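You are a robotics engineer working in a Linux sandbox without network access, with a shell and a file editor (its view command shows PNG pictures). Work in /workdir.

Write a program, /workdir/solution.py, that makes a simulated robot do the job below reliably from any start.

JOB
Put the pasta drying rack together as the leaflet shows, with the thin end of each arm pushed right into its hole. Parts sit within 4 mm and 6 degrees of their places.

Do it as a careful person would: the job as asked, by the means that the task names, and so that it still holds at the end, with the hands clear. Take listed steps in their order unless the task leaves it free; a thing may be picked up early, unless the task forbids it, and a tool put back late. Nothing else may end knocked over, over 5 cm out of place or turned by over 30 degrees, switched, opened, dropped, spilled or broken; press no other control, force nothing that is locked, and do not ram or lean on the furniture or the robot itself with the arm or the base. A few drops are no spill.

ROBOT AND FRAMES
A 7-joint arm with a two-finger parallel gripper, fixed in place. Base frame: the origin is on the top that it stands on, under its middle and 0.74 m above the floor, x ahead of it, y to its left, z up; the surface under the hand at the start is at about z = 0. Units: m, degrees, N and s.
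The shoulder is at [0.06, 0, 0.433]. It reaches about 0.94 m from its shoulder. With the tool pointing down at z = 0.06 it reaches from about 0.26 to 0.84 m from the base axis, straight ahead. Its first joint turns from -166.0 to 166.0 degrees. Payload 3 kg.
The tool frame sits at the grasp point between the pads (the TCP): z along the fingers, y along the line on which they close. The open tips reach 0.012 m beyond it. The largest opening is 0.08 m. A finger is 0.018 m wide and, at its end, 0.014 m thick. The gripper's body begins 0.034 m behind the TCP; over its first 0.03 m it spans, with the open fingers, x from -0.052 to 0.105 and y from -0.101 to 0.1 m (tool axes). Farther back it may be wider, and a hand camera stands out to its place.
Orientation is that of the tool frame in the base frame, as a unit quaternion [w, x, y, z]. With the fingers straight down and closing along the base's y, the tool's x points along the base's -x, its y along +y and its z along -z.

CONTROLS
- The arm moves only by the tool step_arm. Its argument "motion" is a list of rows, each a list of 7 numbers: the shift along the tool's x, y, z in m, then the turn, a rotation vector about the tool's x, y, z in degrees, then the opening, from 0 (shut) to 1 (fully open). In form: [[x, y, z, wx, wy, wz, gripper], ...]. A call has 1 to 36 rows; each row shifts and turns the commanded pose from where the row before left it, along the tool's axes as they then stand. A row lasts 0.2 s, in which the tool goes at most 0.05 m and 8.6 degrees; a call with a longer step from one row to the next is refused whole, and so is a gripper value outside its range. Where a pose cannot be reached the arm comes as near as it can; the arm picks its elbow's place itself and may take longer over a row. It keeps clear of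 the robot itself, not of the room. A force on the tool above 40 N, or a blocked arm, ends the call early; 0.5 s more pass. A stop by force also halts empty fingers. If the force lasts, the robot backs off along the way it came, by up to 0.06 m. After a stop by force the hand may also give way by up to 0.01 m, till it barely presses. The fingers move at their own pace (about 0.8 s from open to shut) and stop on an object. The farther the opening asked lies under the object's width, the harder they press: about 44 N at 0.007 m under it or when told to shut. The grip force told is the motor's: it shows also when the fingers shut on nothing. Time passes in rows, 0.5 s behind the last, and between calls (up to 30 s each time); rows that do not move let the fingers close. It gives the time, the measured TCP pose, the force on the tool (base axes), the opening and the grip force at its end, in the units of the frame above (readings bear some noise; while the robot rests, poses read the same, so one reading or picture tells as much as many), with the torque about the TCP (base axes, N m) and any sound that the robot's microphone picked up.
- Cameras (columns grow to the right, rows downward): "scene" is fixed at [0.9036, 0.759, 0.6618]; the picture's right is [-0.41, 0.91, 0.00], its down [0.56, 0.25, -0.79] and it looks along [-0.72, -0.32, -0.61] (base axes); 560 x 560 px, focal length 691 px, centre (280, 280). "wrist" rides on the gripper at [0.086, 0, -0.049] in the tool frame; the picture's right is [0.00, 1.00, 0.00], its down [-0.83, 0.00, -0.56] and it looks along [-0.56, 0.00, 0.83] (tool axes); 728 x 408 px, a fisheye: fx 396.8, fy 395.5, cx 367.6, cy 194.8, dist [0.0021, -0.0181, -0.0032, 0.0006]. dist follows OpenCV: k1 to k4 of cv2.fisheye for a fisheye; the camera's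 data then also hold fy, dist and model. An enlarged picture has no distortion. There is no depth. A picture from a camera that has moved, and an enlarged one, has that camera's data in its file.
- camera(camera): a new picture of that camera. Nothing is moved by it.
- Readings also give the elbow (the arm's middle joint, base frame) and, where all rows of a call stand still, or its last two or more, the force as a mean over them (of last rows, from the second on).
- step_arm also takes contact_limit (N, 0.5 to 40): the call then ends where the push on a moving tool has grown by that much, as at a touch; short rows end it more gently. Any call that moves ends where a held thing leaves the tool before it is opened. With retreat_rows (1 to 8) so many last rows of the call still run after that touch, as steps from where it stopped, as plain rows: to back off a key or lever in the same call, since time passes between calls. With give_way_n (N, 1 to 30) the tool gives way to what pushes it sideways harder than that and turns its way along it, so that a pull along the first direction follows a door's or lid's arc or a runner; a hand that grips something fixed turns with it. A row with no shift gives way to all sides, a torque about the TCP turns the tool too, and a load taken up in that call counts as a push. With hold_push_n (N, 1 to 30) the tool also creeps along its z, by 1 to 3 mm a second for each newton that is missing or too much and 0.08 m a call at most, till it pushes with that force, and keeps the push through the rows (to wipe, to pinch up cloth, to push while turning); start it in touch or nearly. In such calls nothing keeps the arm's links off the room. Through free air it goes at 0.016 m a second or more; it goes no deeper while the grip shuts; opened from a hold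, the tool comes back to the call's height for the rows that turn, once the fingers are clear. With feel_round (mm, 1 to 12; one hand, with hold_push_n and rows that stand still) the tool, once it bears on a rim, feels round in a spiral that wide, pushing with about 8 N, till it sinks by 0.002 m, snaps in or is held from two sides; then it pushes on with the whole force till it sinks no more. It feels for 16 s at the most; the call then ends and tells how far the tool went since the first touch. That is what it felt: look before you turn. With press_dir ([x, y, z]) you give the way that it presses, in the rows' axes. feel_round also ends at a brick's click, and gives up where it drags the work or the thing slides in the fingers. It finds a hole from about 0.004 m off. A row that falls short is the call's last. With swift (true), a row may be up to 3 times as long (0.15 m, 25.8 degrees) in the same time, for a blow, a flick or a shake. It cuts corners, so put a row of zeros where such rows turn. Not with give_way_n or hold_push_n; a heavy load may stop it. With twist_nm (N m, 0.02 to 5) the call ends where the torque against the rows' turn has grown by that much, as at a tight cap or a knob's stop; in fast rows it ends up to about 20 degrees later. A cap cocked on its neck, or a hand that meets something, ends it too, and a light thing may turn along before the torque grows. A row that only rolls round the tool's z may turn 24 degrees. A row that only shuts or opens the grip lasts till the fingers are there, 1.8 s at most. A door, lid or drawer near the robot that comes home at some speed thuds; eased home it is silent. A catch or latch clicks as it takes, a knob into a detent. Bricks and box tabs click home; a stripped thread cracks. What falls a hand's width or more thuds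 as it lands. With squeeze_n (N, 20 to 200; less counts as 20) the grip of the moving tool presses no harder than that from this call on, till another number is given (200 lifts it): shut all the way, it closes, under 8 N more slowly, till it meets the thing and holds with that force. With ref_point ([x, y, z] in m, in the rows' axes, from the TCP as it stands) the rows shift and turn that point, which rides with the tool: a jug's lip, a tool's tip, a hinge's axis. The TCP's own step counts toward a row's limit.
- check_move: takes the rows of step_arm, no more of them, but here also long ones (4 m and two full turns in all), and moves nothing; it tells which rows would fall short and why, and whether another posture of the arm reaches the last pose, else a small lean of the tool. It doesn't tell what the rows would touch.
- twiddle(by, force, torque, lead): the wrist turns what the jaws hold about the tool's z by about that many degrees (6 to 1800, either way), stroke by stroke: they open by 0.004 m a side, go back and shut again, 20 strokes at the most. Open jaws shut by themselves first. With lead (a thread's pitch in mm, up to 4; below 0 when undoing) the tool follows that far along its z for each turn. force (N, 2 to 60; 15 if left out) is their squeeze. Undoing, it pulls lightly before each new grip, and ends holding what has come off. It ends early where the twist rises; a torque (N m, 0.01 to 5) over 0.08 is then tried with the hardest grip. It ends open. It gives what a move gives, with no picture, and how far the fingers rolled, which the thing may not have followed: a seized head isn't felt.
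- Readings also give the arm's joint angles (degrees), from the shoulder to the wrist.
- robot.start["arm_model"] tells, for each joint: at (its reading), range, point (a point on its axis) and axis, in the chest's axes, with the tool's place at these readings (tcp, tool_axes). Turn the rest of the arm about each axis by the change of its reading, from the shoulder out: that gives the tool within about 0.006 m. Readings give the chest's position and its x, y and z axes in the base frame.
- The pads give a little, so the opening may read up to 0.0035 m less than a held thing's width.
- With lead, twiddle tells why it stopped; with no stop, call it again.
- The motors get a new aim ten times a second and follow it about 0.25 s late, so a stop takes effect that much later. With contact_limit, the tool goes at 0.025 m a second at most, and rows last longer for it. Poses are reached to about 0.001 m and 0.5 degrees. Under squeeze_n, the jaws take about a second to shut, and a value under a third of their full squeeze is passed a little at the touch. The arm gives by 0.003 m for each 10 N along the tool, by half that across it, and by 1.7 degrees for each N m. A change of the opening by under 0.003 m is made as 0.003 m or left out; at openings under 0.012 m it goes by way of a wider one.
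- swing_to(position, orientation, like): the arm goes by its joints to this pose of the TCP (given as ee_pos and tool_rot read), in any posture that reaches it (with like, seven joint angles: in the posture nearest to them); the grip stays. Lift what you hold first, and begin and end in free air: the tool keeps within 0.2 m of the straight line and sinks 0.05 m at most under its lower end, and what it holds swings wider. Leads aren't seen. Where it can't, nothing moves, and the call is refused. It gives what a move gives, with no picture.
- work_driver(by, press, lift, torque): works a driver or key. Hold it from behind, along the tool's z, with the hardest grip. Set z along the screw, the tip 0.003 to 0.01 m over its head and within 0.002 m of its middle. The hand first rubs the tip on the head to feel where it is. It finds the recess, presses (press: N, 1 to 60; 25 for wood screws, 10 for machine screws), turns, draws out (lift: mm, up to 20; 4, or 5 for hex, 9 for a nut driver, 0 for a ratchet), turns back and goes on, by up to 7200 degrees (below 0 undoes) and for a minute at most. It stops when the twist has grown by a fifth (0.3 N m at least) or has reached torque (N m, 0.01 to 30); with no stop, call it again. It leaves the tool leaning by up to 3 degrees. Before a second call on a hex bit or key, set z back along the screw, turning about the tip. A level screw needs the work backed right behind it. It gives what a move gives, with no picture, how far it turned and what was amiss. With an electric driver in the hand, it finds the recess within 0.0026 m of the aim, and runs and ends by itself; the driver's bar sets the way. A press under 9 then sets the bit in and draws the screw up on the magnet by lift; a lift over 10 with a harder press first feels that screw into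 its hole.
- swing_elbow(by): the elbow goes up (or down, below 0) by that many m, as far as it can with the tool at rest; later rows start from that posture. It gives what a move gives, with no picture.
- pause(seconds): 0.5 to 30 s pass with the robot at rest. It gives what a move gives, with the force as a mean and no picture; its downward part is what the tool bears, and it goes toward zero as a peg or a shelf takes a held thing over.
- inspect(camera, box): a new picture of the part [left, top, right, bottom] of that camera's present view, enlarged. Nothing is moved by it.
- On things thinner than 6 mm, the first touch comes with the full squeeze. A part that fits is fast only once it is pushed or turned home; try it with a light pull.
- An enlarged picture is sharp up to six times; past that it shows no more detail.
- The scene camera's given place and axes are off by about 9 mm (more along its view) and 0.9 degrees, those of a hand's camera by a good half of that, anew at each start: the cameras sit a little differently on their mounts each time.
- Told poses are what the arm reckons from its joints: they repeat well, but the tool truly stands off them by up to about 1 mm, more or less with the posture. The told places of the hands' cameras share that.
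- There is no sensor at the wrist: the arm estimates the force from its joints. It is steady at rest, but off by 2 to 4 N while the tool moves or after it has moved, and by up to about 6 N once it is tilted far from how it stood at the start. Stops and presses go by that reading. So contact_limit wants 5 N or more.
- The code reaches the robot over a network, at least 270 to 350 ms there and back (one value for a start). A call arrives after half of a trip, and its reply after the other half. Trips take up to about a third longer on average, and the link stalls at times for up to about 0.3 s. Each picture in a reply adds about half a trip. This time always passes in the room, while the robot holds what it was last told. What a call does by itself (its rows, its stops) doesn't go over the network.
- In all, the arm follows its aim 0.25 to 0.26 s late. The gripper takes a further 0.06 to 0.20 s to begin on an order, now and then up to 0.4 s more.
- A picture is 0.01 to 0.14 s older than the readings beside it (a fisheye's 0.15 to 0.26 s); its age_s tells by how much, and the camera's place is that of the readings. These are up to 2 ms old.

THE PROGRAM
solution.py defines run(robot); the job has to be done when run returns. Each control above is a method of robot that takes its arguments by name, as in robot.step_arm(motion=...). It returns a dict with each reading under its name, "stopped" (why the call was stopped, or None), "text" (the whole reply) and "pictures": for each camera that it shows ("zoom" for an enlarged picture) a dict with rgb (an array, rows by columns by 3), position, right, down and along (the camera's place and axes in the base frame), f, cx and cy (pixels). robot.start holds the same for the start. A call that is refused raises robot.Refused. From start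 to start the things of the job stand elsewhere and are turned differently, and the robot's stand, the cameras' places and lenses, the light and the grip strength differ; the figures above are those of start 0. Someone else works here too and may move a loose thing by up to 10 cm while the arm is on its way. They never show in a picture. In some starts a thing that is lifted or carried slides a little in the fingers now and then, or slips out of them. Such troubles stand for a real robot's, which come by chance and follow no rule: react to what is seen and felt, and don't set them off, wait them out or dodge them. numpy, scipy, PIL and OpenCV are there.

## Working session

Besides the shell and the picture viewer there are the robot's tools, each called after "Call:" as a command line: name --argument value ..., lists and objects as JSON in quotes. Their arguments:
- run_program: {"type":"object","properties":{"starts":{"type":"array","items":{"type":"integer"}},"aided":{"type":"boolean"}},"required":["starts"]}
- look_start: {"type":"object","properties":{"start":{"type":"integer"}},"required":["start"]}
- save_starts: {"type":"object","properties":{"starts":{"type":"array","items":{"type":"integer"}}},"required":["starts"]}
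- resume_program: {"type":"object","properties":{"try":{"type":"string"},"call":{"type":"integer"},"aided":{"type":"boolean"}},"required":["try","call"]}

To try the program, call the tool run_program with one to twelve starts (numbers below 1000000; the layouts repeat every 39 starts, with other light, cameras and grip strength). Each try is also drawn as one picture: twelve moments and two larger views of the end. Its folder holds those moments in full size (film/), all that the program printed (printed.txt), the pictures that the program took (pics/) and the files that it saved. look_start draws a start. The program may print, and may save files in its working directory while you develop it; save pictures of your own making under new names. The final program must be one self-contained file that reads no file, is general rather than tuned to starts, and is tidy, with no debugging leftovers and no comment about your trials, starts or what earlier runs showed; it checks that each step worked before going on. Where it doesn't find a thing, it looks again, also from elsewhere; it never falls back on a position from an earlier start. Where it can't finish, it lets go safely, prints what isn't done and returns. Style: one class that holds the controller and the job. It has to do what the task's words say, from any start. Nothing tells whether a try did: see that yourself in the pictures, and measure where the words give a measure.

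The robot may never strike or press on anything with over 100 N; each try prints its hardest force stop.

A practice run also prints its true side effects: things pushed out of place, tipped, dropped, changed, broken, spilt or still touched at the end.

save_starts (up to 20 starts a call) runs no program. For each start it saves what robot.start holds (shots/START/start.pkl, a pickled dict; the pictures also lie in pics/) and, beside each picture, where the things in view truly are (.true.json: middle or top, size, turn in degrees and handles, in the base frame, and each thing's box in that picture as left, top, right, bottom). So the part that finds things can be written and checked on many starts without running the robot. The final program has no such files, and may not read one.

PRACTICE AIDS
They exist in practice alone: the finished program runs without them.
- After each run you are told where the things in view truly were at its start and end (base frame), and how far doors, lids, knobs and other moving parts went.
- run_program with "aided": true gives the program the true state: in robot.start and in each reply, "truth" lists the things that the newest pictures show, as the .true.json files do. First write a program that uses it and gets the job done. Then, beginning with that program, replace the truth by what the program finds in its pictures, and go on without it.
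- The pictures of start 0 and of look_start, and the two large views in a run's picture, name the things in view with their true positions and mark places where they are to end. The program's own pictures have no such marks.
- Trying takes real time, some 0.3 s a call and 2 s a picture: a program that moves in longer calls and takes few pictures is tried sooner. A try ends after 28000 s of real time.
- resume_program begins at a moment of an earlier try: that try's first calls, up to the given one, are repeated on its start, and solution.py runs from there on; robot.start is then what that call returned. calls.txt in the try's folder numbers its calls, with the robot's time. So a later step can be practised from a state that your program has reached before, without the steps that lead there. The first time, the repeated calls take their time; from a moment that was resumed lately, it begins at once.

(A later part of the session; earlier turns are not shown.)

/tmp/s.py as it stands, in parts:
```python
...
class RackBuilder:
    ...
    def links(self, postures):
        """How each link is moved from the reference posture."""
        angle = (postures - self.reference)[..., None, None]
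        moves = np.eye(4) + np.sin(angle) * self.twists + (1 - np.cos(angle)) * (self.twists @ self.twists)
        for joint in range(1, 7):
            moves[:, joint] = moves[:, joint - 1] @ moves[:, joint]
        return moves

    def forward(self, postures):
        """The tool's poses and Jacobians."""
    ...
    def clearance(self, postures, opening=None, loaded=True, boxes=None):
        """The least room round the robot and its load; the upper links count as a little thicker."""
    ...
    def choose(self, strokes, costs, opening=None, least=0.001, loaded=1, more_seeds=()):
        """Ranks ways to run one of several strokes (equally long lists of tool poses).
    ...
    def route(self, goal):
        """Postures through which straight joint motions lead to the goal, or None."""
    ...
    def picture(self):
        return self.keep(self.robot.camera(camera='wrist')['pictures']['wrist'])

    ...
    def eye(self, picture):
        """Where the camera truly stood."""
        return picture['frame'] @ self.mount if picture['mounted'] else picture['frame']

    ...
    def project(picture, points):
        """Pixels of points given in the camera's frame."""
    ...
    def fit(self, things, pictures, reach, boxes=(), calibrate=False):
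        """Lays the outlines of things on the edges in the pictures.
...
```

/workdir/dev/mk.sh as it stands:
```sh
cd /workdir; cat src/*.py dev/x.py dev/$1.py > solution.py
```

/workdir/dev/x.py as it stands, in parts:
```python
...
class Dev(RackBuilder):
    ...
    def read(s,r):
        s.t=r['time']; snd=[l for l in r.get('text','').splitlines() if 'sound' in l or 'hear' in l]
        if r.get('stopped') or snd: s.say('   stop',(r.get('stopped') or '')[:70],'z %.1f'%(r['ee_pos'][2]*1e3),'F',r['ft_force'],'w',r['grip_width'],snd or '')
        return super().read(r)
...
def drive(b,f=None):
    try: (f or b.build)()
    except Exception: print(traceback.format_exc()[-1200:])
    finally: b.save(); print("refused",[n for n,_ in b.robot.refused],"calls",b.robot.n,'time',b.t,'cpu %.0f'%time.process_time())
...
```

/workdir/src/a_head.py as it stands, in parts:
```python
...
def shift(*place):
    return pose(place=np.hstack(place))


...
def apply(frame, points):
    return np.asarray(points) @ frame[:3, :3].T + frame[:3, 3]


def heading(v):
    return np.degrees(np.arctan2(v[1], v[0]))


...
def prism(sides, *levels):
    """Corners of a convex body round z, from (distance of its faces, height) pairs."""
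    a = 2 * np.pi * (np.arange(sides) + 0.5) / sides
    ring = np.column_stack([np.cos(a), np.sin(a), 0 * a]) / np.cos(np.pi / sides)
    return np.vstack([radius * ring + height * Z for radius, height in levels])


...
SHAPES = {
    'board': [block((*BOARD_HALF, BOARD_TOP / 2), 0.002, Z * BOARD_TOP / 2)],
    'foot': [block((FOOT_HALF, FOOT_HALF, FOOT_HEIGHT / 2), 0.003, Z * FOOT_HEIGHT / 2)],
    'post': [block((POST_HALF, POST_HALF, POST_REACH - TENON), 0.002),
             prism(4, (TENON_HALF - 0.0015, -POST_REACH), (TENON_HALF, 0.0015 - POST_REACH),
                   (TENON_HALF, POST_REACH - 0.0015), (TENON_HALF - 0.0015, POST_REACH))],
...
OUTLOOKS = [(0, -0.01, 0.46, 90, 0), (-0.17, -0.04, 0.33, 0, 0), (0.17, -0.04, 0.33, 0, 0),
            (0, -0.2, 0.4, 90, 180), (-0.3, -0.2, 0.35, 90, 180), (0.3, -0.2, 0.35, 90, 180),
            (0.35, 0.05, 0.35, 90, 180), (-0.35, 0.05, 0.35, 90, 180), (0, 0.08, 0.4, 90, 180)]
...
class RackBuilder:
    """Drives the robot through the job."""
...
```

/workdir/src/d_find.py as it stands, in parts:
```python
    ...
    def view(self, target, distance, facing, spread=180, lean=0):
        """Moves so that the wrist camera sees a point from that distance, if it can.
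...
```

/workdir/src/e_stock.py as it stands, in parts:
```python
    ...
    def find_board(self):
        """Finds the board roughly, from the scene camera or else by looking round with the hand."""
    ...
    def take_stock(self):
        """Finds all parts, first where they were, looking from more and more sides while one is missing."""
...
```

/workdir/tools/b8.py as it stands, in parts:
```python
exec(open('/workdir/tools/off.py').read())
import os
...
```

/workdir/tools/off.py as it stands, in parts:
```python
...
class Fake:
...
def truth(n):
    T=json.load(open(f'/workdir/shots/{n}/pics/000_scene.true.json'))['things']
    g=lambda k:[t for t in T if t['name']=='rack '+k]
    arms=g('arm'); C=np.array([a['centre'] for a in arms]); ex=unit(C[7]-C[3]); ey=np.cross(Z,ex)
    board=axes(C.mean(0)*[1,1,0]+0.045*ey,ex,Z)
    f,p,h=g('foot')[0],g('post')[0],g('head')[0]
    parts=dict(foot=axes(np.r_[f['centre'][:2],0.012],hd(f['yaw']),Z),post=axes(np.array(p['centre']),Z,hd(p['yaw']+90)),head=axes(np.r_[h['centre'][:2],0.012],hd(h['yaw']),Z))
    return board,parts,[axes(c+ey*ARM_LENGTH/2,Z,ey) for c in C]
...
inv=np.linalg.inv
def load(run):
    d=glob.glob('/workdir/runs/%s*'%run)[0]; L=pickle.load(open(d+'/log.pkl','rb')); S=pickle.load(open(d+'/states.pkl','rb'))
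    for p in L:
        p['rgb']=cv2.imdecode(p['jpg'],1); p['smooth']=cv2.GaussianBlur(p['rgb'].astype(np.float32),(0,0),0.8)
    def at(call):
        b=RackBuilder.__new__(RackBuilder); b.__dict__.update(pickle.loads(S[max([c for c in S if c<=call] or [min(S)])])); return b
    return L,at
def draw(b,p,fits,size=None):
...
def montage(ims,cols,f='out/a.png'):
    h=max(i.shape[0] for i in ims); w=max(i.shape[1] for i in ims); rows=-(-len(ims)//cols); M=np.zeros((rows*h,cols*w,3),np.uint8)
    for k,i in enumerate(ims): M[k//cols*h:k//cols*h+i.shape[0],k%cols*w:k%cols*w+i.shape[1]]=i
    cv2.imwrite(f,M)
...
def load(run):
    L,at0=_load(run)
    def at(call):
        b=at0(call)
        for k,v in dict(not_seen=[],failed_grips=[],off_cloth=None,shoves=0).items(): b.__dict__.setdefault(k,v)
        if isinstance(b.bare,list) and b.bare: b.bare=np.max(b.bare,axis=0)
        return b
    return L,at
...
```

```bash
cd /workdir && cat > dev/mast.py <<'E'

def run(robot):
    b=Dev(robot); b.find_board()
    print(b.tool[:3,3],np.degrees(b.joints).round())
    def go(strokes,costs,travel=None,**o):
        r=b.choose(strokes,costs,more_seeds=[b.joints],**o)
        for _,q,_ in r[:1]+r[5::25]:
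            t=b.forward(q[None])[0][0]; x,y,z,w=Rotation.from_matrix(t[:3,:3]).as_quat().tolist()
            for like in (dict(like=np.degrees(q).tolist()),{}):
                try:
                    rep=b.read(robot.swing_to(position=t[:3,3].tolist(),orientation=[w,x,y,z],**like))
                    print('ok',np.degrees(q).round(),np.degrees(b.joints).round(),rep['stopped'],rep['time'],rep['ft_force']); b.aim=b.tool.copy(); return 0
                except robot.Refused as e: print('refused',np.degrees(q).round(),bool(like),str(e)[:200])
    b.go=go
    x, y, distance, facing, leeway = OUTLOOKS[0]
    b.view(apply(b.board, (x, y, 0.02)), distance, heading(b.board[:3, 0]) + facing, leeway)
    robot.camera(camera='scene')
E
sh dev/mk.sh mast
```

```text
(no output)
```

Call:
run_program --starts '[207,441]' --aided true

```text
start 207: the program ran to its end; ended at 7 s after 12 calls; force stops 0; side effects: none; picture: runs/053_start207/film.png
truly, at the start (base frame, m): rack foot middle [0.26, 0.536, 0.029], turned 49.0 degrees; rack post middle [0.031, 0.509, 0.025], turned 135.0 degrees; rack head middle [0.209, 0.709, 0.036], turned -122.0 degrees; rack arm middle [0.161, 0.43, 0.029], turned -41.0 degrees; rack arm middle [0.132, 0.396, 0.029], turned -41.0 degrees; rack arm middle [0.102, 0.362, 0.029], turned -41.0 degrees; rack arm middle [0.073, 0.328, 0.029], turned -41.0 degrees; rack arm middle [0.352, 0.649, 0.029], turned -41.0 degrees; rack arm middle [0.381, 0.683, 0.029], turned -41.0 degrees; rack arm middle [0.411, 0.717, 0.029], turned -41.0 degrees; rack arm middle [0.44, 0.751, 0.029], turned -41.0 degrees; drying rack leaflet middle [-0.163, 0.587, 0.133], turned 45.0 degrees
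truly, at the end (base frame, m): rack foot middle [0.26, 0.536, 0.029], turned 49.0 degrees; rack post middle [0.031, 0.509, 0.025], turned 135.0 degrees; rack head middle [0.209, 0.709, 0.036], turned -122.0 degrees; rack arm middle [0.161, 0.43, 0.029], turned -41.0 degrees; rack arm middle [0.132, 0.396, 0.029], turned -41.0 degrees; rack arm middle [0.102, 0.362, 0.029], turned -41.0 degrees; rack arm middle [0.073, 0.328, 0.029], turned -41.0 degrees; rack arm middle [0.352, 0.649, 0.029], turned -41.0 degrees; rack arm middle [0.381, 0.683, 0.029], turned -41.0 degrees; rack arm middle [0.411, 0.717, 0.029], turned -41.0 degrees; rack arm middle [0.44, 0.751, 0.029], turned -41.0 degrees; drying rack leaflet middle [-0.163, 0.587, 0.133], turned 45.0 degrees
[-0.09  0.33  0.33] [ 53. -52.  64. 157.  51.  64.  76.]
refused [ 53.   1.  12. 127.  38.  50.  82.] True it found no way there; nothing moved
refused [ 53.   1.  12. 127.  38.  50.  82.] False it found no way there; nothing moved
refused [  4.   2.  61. 127.  37.  49.  83.] True it found no way there; nothing moved
refused [  4.   2.  61. 127.  37.  49.  83.] False it found no way there; nothing moved
refused [ 84.  44.  18.  64. -38. 108. -37.] True it found no way there; nothing moved
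refused [ 84.  44.  18.  64. -38. 108. -37.] False it found no way there; nothing moved
refused [  8.  32.  50. 103.  22.  65.  92.] True it found no way there; nothing moved
refused [  8.  32.  50. 103.  22.  65.  92.] False it found no way there; nothing moved
refused [-21.  31.  91. 129.  -5.  41. 112.] True it found no way there; nothing moved
refused [-21.  31.  91. 129.  -5.  41. 112.] False it found no way there; nothing moved

start 441: the program ran to its end; ended at 7 s after 12 calls; force stops 0; side effects: none; picture: runs/053_start441/film.png
truly, at the start (base frame, m): rack foot middle [0.26, 0.536, 0.029], turned 49.0 degrees; rack post middle [0.031, 0.509, 0.025], turned 135.0 degrees; rack head middle [0.209, 0.709, 0.036], turned -122.0 degrees; rack arm middle [0.161, 0.43, 0.029], turned -41.0 degrees; rack arm middle [0.132, 0.396, 0.029], turned -41.0 degrees; rack arm middle [0.102, 0.362, 0.029], turned -41.0 degrees; rack arm middle [0.073, 0.328, 0.029], turned -41.0 degrees; rack arm middle [0.352, 0.649, 0.029], turned -41.0 degrees; rack arm middle [0.381, 0.683, 0.029], turned -41.0 degrees; rack arm middle [0.411, 0.717, 0.029], turned -41.0 degrees; rack arm middle [0.44, 0.751, 0.029], turned -41.0 degrees; drying rack leaflet middle [-0.163, 0.587, 0.133], turned 45.0 degrees
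truly, at the end (base frame, m): rack foot middle [0.26, 0.536, 0.029], turned 49.0 degrees; rack post middle [0.031, 0.509, 0.025], turned 135.0 degrees; rack head middle [0.209, 0.709, 0.036], turned -122.0 degrees; rack arm middle [0.161, 0.43, 0.029], turned -41.0 degrees; rack arm middle [0.132, 0.396, 0.029], turned -41.0 degrees; rack arm middle [0.102, 0.362, 0.029], turned -41.0 degrees; rack arm middle [0.073, 0.328, 0.029], turned -41.0 degrees; rack arm middle [0.352, 0.649, 0.029], turned -41.0 degrees; rack arm middle [0.381, 0.683, 0.029], turned -41.0 degrees; rack arm middle [0.411, 0.717, 0.029], turned -41.0 degrees; rack arm middle [0.44, 0.751, 0.029], turned -41.0 degrees; drying rack leaflet middle [-0.163, 0.587, 0.133], turned 45.0 degrees
[-0.09  0.32  0.28] [ 48. -49.  74. 158.  59.  58.  73.]
refused [ 53.   4.  12. 123.  37.  50.  84.] True it found no way there; nothing moved
refused [ 53.   4.  12. 123.  37.  50.  84.] False it found no way there; nothing moved
refused [ 54.  37.  47.  82. -44.  98. -33.] True it found no way there; nothing moved
refused [ 54.  37.  47.  82. -44.  98. -33.] False it found no way there; nothing moved
refused [123. -21. -50. 151.  18.  18.  93.] True it found no way there; nothing moved
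refused [123. -21. -50. 151.  18.  18.  93.] False it found no way there; nothing moved
refused [ 71.  38.  43.  86. -52. 104. -12.] True it found no way there; nothing moved
refused [ 71.  38.  43.  86. -52. 104. -12.] False it found no way there; nothing moved
refused [ 83.  27.  33. 105. -50.  94.   7.] True it found no way there; nothing moved
refused [ 83.  27.  33. 105. -50.  94.   7.] False it found no way there; nothing moved
```

```bash
cd /workdir && cat > dev/mast.py <<'E'

def run(robot):
    b=Dev(robot)
    def job():
        b.take_stock()
        for target,dist,facing,spread,lean in (((-0.16,0.165,0.12),0.3,-90,30,20),((-0.16,0.165,0.12),0.35,180,30,30),((-0.16,0.165,0.12),0.35,120,30,30),
                ((-0.16,0.165,0.12),0.3,0,180,0),((-0.16,0.165,0.8),0.4,180,180,85),((-0.16,0.165,0.9),0.5,-120,30,95),((-0.16,0.165,0.9),0.5,120,30,95)):
            if b.view(np.array(target),dist,facing,spread,lean): b.picture(); print('seen',len(b.log),b.tool[:3,3])
            else: print('no')
    drive(b,job)
E
sh dev/mk.sh mast
```

```text
(no output)
```

Call:
run_program --starts '[1]' --aided true

```text
start 1: the program ran to its end; ended at 73 s after 34 calls; force stops 0; side effects: none; picture: runs/054_start1/film.png
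truly, at the start (base frame, m): rack foot middle [0.533, 0.25, 0.029], turned -3.0 degrees; rack post middle [0.37, 0.412, 0.025], turned 84.0 degrees; rack head middle [0.654, 0.428, 0.036], turned -80.0 degrees; rack arm middle [0.389, 0.261, 0.029], turned -93.0 degrees; rack arm middle [0.344, 0.263, 0.029], turned -93.0 degrees; rack arm middle [0.299, 0.265, 0.029], turned -93.0 degrees; rack arm middle [0.254, 0.267, 0.029], turned -93.0 degrees; rack arm middle [0.678, 0.248, 0.029], turned -93.0 degrees; rack arm middle [0.723, 0.246, 0.029], turned -93.0 degrees; rack arm middle [0.768, 0.244, 0.029], turned -93.0 degrees; rack arm middle [0.813, 0.242, 0.029], turned -93.0 degrees; drying rack board middle [0.535, 0.3, 0.014], turned -3.0 degrees
truly, at the end (base frame, m): rack foot middle [0.533, 0.25, 0.029], turned -3.0 degrees; rack post middle [0.37, 0.412, 0.025], turned 84.0 degrees; rack head middle [0.654, 0.428, 0.036], turned -80.0 degrees; rack arm middle [0.389, 0.261, 0.029], turned -93.0 degrees; rack arm middle [0.344, 0.263, 0.029], turned -93.0 degrees; rack arm middle [0.299, 0.265, 0.029], turned -93.0 degrees; rack arm middle [0.254, 0.267, 0.029], turned -93.0 degrees; rack arm middle [0.678, 0.248, 0.029], turned -93.0 degrees; rack arm middle [0.723, 0.246, 0.029], turned -93.0 degrees; rack arm middle [0.768, 0.244, 0.029], turned -93.0 degrees; rack arm middle [0.813, 0.242, 0.029], turned -93.0 degrees
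seen 5 [-0.16  0.29  0.31]
seen 6 [-0.01  0.25  0.33]
seen 7 [-0.2  -0.05  0.28]
seen 8 [-0.11  0.26  0.31]
seen 9 [0.16 0.17 0.78]
no
no
refused [] calls 34 time 72.8 cpu 17
```

```bash
cd /workdir && cat > tools/b9.py <<'E'
exec(open('/workdir/tools/off.py').read())
L,at=load('054_start1'); b=at(99); ims=[]
SHAPES['mast']=[prism(32,(0.023,0.13),(0.023,0.45))]
place=shift(-0.16,0.165,0)
for reach in (0.01,0.003): place,s,_=b.fit([('mast',place,(0.02,0.02,0,0,0,0))],L[4:8],reach)[0]; print(place[:3,3],s)
for p in L[4:]:
    im=draw(b,p,[('mast',place)])
    for z in np.arange(0.1,1.6,0.1):
        v=apply(inv(b.eye(p)),apply(place,z*Z))
        if v[2]>0.02:
            q=b.project(p,v); cv2.circle(im,tuple(int(x) for x in q),2,(0,0,255),-1); cv2.putText(im,'%.1f'%z,(int(q[0])+6,int(q[1])),0,0.4,(0,255,255),1)
    ims.append(im)
montage(ims,2)
E
python3 tools/b9.py
```

```text
[-0.161  0.174  0.   ] 0.32073923235558893
[-0.161  0.174  0.   ] 0.31896864791365054
```

View /workdir/out/a.png

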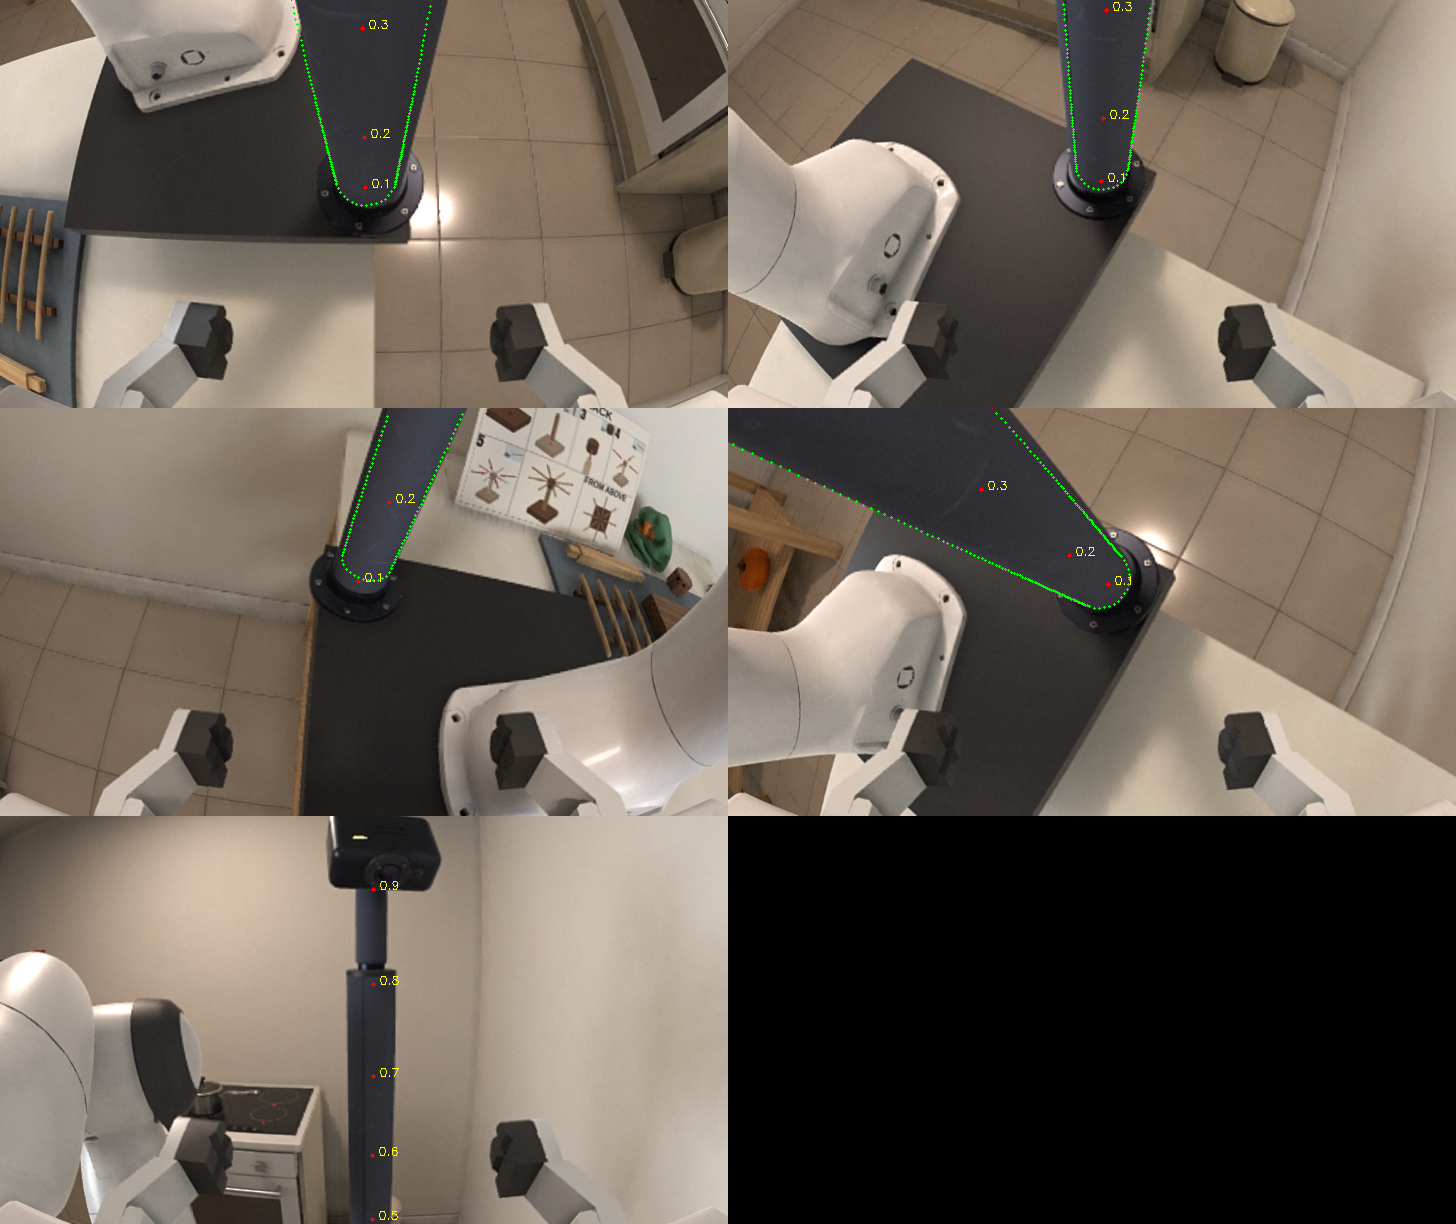

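```bash
cd /workdir && cat > tools/b9.py <<'E'
exec(open('/workdir/tools/off.py').read())
L,at=load('054_start1'); b=at(99); ims=[]
for r in (0.023,0.024,0.025,0.026,0.027,0.028):
    SHAPES['mast']=[prism(32,(r,0.13),(r,0.8))]
    place=shift(-0.16,0.17,0)
    for reach in (0.01,0.003): place,s,_=b.fit([('mast',place,(0.02,0.02,0,0,0,0))],L[4:9],reach)[0]
    print(r,place[:3,3],s)
for n in (207,441,404,25,493,519,610):
    b=RackBuilder(Fake(n)); moves=b.links(b.joints[None])[0]; out=[]
    for j,row in b.link_balls.items():
        for c in row:
            P=apply(moves[j],c[:3]); d=np.hypot(P[0]+0.16,P[1]-0.17)-c[3]-0.025
            if d<0.035: out.append('%d(%.3f %.3f %.2f r%.3f) %.3f'%(j,*P,c[3],d))
    print(n,*out,sep='\n   ')
E
python3 tools/b9.py
```

```text
0.023 [-0.161  0.174  0.   ] 0.3319680380735043
0.024 [-0.162  0.173  0.   ] 0.38615384133820796
0.025 [-0.163  0.171  0.   ] 0.4160767033382118
0.026 [-0.164  0.171  0.   ] 0.5661535909264983
0.027 [-0.165  0.171  0.   ] 0.3691681047417519
0.028 [-0.163  0.168  0.   ] 0.3701018529333551
207
   4(-0.166 0.069 0.62 r0.058) 0.019
   4(-0.174 0.098 0.61 r0.058) -0.010
   4(-0.211 0.136 0.60 r0.036) 0.001
   4(-0.210 0.163 0.59 r0.036) -0.011
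   4(-0.209 0.191 0.57 r0.036) -0.008
   4(-0.208 0.218 0.56 r0.036) 0.007
   4(-0.185 0.259 0.54 r0.053) 0.014
   4(-0.161 0.253 0.54 r0.053) 0.005
   4(-0.136 0.247 0.54 r0.053) 0.002
   5(-0.103 0.238 0.54 r0.053) 0.011
441
   4(-0.172 0.054 0.61 r0.058) 0.034
   4(-0.179 0.083 0.59 r0.058) 0.006
   4(-0.185 0.112 0.58 r0.058) -0.019
   4(-0.221 0.149 0.56 r0.036) 0.003
   4(-0.219 0.175 0.55 r0.036) -0.002
   4(-0.216 0.201 0.53 r0.036) 0.003
   4(-0.214 0.227 0.51 r0.036) 0.018
   4(-0.190 0.264 0.49 r0.053) 0.021
   4(-0.166 0.256 0.49 r0.053) 0.009
   4(-0.142 0.249 0.49 r0.053) 0.003
   5(-0.109 0.239 0.49 r0.053) 0.008
404
   4(-0.054 0.163 0.68 r0.058) 0.023
   4(-0.103 0.173 0.66 r0.036) -0.004
   4(-0.115 0.194 0.64 r0.036) -0.010
   4(-0.127 0.214 0.62 r0.036) -0.006
   4(-0.138 0.235 0.60 r0.036) 0.007
   4(-0.137 0.275 0.57 r0.053) 0.029
25
   4(-0.051 0.165 0.66 r0.058) 0.026
   4(-0.063 0.186 0.64 r0.058) 0.015
   4(-0.105 0.212 0.61 r0.036) 0.008
   4(-0.108 0.232 0.59 r0.036) 0.020
493
   4(-0.053 0.191 0.66 r0.058) 0.026
   4(-0.095 0.218 0.64 r0.036) 0.019
   4(-0.098 0.240 0.62 r0.036) 0.032
519
   2(-0.058 0.114 0.72 r0.060) 0.031
610
   2(-0.052 0.127 0.72 r0.060) 0.031
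```

```bash
cd /workdir && cat > tools/b10.py <<'E'
exec(open('/workdir/tools/off.py').read())
MAST=[(shift(-0.164,0.171,0.45),(0,0,0.45),0.027),(shift(-0.164,0.171,0.95),(0.04,0.04,0.05),0.02)]
for n in (207,441):
    b=RackBuilder(Fake(n)); b.board=truth(n)[0]; print(np.degrees(b.limits).round().tolist())
    for j in range(7):
        for sign in (1,-1):
            Q=b.joints+np.radians(np.array([0,2,5,10,15,20,30,45,60,80,100,130])*sign)[:,None]*np.eye(7)[j]
            print(n,j+1,sign,(b.clearance(Q,boxes=MAST)*1e3+10).round())
E
python3 tools/b10.py
```

```text
[[-164.0, 164.0], [-99.0, 99.0], [-164.0, 164.0], [6.0, 174.0], [-164.0, 164.0], [-33.0, 179.0], [-209.0, 119.0]]
207 1 1 [-16. -11. -22. -40. -62. -69. -31.  35. 107. 205. 283. 267.]
207 1 -1 [-16. -23. -32. -50. -57. -47. -26. -21. -41. -35.  24.  95.]
207 2 1 [-16. -20. -25. -37. -46. -49. -35.  -9. -25. -34. -35. -72.]
207 2 -1 [-16. -13. -10. -18. -27. -36. -52. -70. -54. -36. -35. -18.]
207 3 1 [-16.  -9. -11. -20. -33. -45. -55. -39. -43.  46. 140. 205.]
207 3 -1 [-16. -24. -35. -53. -48. -29.  13.  86. 163. 205. 205. 205.]
207 4 1 [-16. -24. -35. -49. -43. -22.  22.  89. 152. 199. 205. 205.]
207 4 -1 [-16. -11.  -8.  -0.   3.   9.  30.  71. 107. 150. 205. 205.]
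207 5 1 [-16. -17. -18. -20. -22. -25. -31. -43. -51. -34. -11.   0.]
207 5 -1 [-16. -16. -15. -16. -18. -20. -25. -35. -55. -41. -11.   9.]
207 6 1 [-16. -16. -16. -16. -16. -16. -16. -16. -16. -28. -27. -37.]
207 6 -1 [-16. -16. -16. -16. -16. -16. -16. -16. -16. -16. -28. -37.]
207 7 1 [-16. -16. -16. -16. -16. -16. -16. -16. -16. -16. -16. -16.]
207 7 -1 [-16. -16. -16. -16. -16. -16. -16. -16. -16. -16. -16. -16.]
[[-164.0, 164.0], [-99.0, 99.0], [-164.0, 164.0], [6.0, 174.0], [-164.0, 164.0], [-33.0, 179.0], [-209.0, 119.0]]
441 1 1 [-22. -12. -21. -42. -64. -63. -27.  38. 109. 207. 280. 268.]
441 1 -1 [-22. -31. -45. -66. -69. -55. -47. -17. -59. -17.  36. 110.]
441 2 1 [-22. -27. -34. -45. -55. -61. -50. -24. -35. -25. -31. -60.]
441 2 -1 [-22. -17. -10.  -8. -13. -18. -29. -50. -71. -60. -39. -43.]
441 3 1 [-22. -17. -12. -24. -40. -55. -64. -60. -20.  70. 171. 197.]
441 3 -1 [-22. -26. -32. -39. -57. -48.  -6.  62. 128. 196. 197. 197.]
441 4 1 [-22. -23. -30. -51. -49. -26.  22.  91. 141. 184. 184. 185.]
441 4 -1 [-22. -20. -16.  -6.   7.  21.  51.  95. 136. 177. 188. 188.]
441 5 1 [-22. -22. -23. -25. -26. -27. -30. -36. -53. -48. -27. -16.]
441 5 -1 [-22. -21. -20. -19. -18. -16. -15. -25. -44. -48. -23.   3.]
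441 6 1 [-22. -22. -22. -22. -22. -22. -22. -22. -22. -41. -38. -48.]
441 6 -1 [-22. -22. -22. -22. -22. -22. -22. -22. -22. -22. -36. -47.]
441 7 1 [-22. -22. -22. -22. -22. -22. -22. -22. -22. -22. -22. -22.]
441 7 -1 [-22. -22. -22. -22. -22. -22. -22. -22. -22. -22. -22. -22.]
```

```bash
cd /workdir && cat > tools/b10.py <<'E'
exec(open('/workdir/tools/off.py').read())
MAST=[(shift(-0.164,0.171,0.45),(0,0,0.45),0.027),(shift(-0.164,0.171,0.95),(0.04,0.04,0.05),0.02)]
def prof(b,a,c):
    Q=np.linspace(a,c,14); return (b.clearance(Q,boxes=MAST)*1e3+10).round(), (b.clearance(Q)*1e3).round()
for n in (207,441):
    b=RackBuilder(Fake(n)); b.board=truth(n)[0]; q0=b.joints.copy()
    for opened in (60,90,120):
        q1=q0-np.radians(opened)*np.eye(7)[3]; b.joints=q1
        print(n,opened,b.forward(q1[None])[0][0][:3,3],*prof(b,q0,q1))
        def go(strokes,costs,travel=None,**o):
            r=b.choose(strokes,costs,more_seeds=[b.joints],**o)
            for _,q,_ in r[:2]+r[2::max(1,len(r)//4)]:
                t=time.time(); p=b.route(q); print('   ',np.degrees(q).round(),None if p is None else [np.degrees(x).round().tolist() for x in p[:-1]],round(time.time()-t,1))
        b.go=go
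        x, y, distance, facing, leeway = OUTLOOKS[0]
        b.view(apply(b.board, (x, y, 0.02)), distance, heading(b.board[:3, 0]) + facing, leeway)
E
python3 tools/b10.py
```

```text
207 60 [-0.479  0.312  0.72 ] [-16.  -8.  -1.   2.   7.  15.  24.  35.  48.  61.  75.  85.  96. 107.] [-76. -71. -63. -53. -40. -27. -13.   1.  14.   9.  -2.  -9. -13. -13.]
    [ 50.   4.  12. 123.  37.  53.  80.] None 6.1
    [ 37.   4.  25. 123.  36.  52.  81.] None 7.4
    [ 82.   4. -21. 122.  39.  54.  79.] [[72.0, -43.0, 11.0, 46.0, 23.0, 74.0, 94.0], [75.0, -9.0, -21.0, 89.0, 32.0, 92.0, 90.0]] 6.5
    [101.   9. -53. 124.  56.  66.  58.] [[47.0, -81.0, 33.0, 77.0, 68.0, 92.0, 73.0], [89.0, -56.0, -35.0, 117.0, 14.0, 91.0, 94.0]] 6.5
    [ 78. -14. -24. 149.  59.  42.  44.] None 7.5
    [ 90.  40. -32.  71.   8.  92. -81.] None 9.2
207 90 [-0.595  0.108  0.884] [-16.  -5.   2.  10.  24.  41.  61.  82.  96. 108. 119. 137. 162. 191.] [-76. -68. -53. -34. -13.   8.   9.  -6. -13. -12.  -7.   4.  23.  49.]
    [ 50.   4.  12. 123.  37.  53.  80.] None 9.5
    [ 60.   4.   2. 123.  38.  53.  80.] None 10.0
    [ 82.   4. -21. 122.  39.  54.  79.] None 10.0
    [101.   9. -53. 124.  56.  66.  58.] [[45.0, -72.0, 33.0, 62.0, 39.0, 39.0, 53.0], [84.0, -48.0, -23.0, 91.0, 75.0, 37.0, 50.0]] 1.4
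    [ 85.  25.  17.  98. -40.  91. -19.] None 8.8
    [ 39.  45.  46.  70. -36.  99. -58.] None 5.8
207 120 [-0.609 -0.167  0.966] [-16.  -1.   7.  24.  48.  75.  96. 111. 130. 162. 201. 205. 205. 205.] [-76. -63. -40. -13.  14.  -2. -13. -10.  -0.  23.  59. 108. 145. 145.]
    [ 50.   4.  12. 123.  37.  53.  80.] [[53.0, -57.0, 53.0, 15.0, 57.0, 65.0, 91.0], [72.0, -47.0, -30.0, 97.0, 44.0, 79.0, 60.0]] 5.2
    [ 82.   4. -21. 122.  39.  54.  79.] [[53.0, -68.0, 63.0, 13.0, 37.0, 59.0, 68.0], [83.0, -28.0, -47.0, 77.0, 21.0, 99.0, 91.0]] 1.0
    [ 91.   4. -30. 122.  40.  54.  78.] [[42.0, -52.0, 48.0, 17.0, 68.0, 58.0, 113.0], [79.0, -12.0, -30.0, 42.0, 68.0, 77.0, 86.0]] 3.4
    [ 99.   8. -51. 124.  55.  66.  58.] [[57.0, -72.0, 53.0, 47.0, 66.0, 91.0, 97.0], [109.0, -53.0, -44.0, 109.0, 21.0, 67.0, 64.0]] 0.5
    [ 85.  25.  17.  98. -40.  91. -19.] None 7.4
    [117. -29. -62. 152.  34.  29.  61.] [[67.0, -57.0, -9.0, 79.0, 12.0, 20.0, 72.0]] 0.1
441 60 [-0.521  0.332  0.649] [-22. -16.  -7.   4.  17.  30.  44.  58.  72.  86.  98. 111. 124. 136.] [-85. -77. -65. -53. -39. -25. -11.   2.  -7. -25. -39. -50. -56. -59.]
    [ 49.   4.  12. 123.  37.  53.  80.] None 5.2
    [ 36.   4.  25. 123.  36.  52.  80.] None 5.0
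    [ 81.   4. -21. 123.  39.  54.  78.] [[63.0, -55.0, 61.0, 113.0, 66.0, 53.0, 57.0], [69.0, -45.0, 16.0, 51.0, 29.0, 69.0, 92.0], [80.0, -15.0, -40.0, 89.0, 29.0, 89.0, 89.0]] 5.1
    [100.   9. -53. 124.  56.  66.  58.] None 4.4
    [ 78. -14. -24. 149.  58.  43.  44.] None 3.6
    [ 90.  40. -32.  71.   8.  92. -80.] None 6.8
441 90 [-0.644  0.135  0.83 ] [-22. -12.   4.  23.  44.  65.  86. 105. 124. 142. 159. 172. 180. 187.] [-85. -71. -53. -32. -11.   3. -25. -45. -56. -59. -57. -49. -32.  -7.]
    [ 49.   4.  12. 123.  37.  53.  80.] None 6.6
    [ 61.   4.   0. 123.  38.  53.  79.] None 6.8
    [ 81.   4. -21. 123.  39.  54.  78.] None 7.0
    [100.   9. -53. 124.  56.  66.  58.] [[40.0, -70.0, 43.0, 64.0, 48.0, 33.0, 50.0], [82.0, -47.0, -21.0, 91.0, 76.0, 35.0, 49.0]] 1.0
    [ 86.  25.  17.  97. -40.  91. -19.] None 6.3
    [130. -15. -50. 138. -41.  55. -31.] [[100.0, -48.0, 13.0, 27.0, -8.0, 100.0, 6.0]] 5.2
441 120 [-0.652 -0.137  0.944] [-22.  -7.  17.  44.  72.  98. 124. 148. 170. 180. 188. 188. 188. 188.] [-85. -65. -39. -11.  -7. -39. -56. -58. -52. -32.   3.  52. 113. 125.]
    [ 49.   4.  12. 123.  37.  53.  80.] None 7.8
    [ 81.   4. -21. 123.  39.  54.  78.] [[76.0, -11.0, 9.0, 13.0, 14.0, 59.0, 93.0]] 2.9
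    [ 90.  24.  -5.  91. -22.  84. -48.] [[56.0, -50.0, 84.0, 12.0, 49.0, 38.0, 62.0], [99.0, 6.0, -23.0, 16.0, -24.0, 108.0, -54.0]] 1.5
    [ 98.   9. -51. 124.  55.  66.  58.] [[57.0, -81.0, 77.0, 31.0, 66.0, 52.0, 74.0], [119.0, -8.0, -69.0, 101.0, 49.0, 56.0, 61.0]] 3.3
    [ 86.  -2.  16. 137. -45.  64.  -1.] None 4.3
    [ 90.  40. -32.  71.   8.  92. -80.] None 6.0
```

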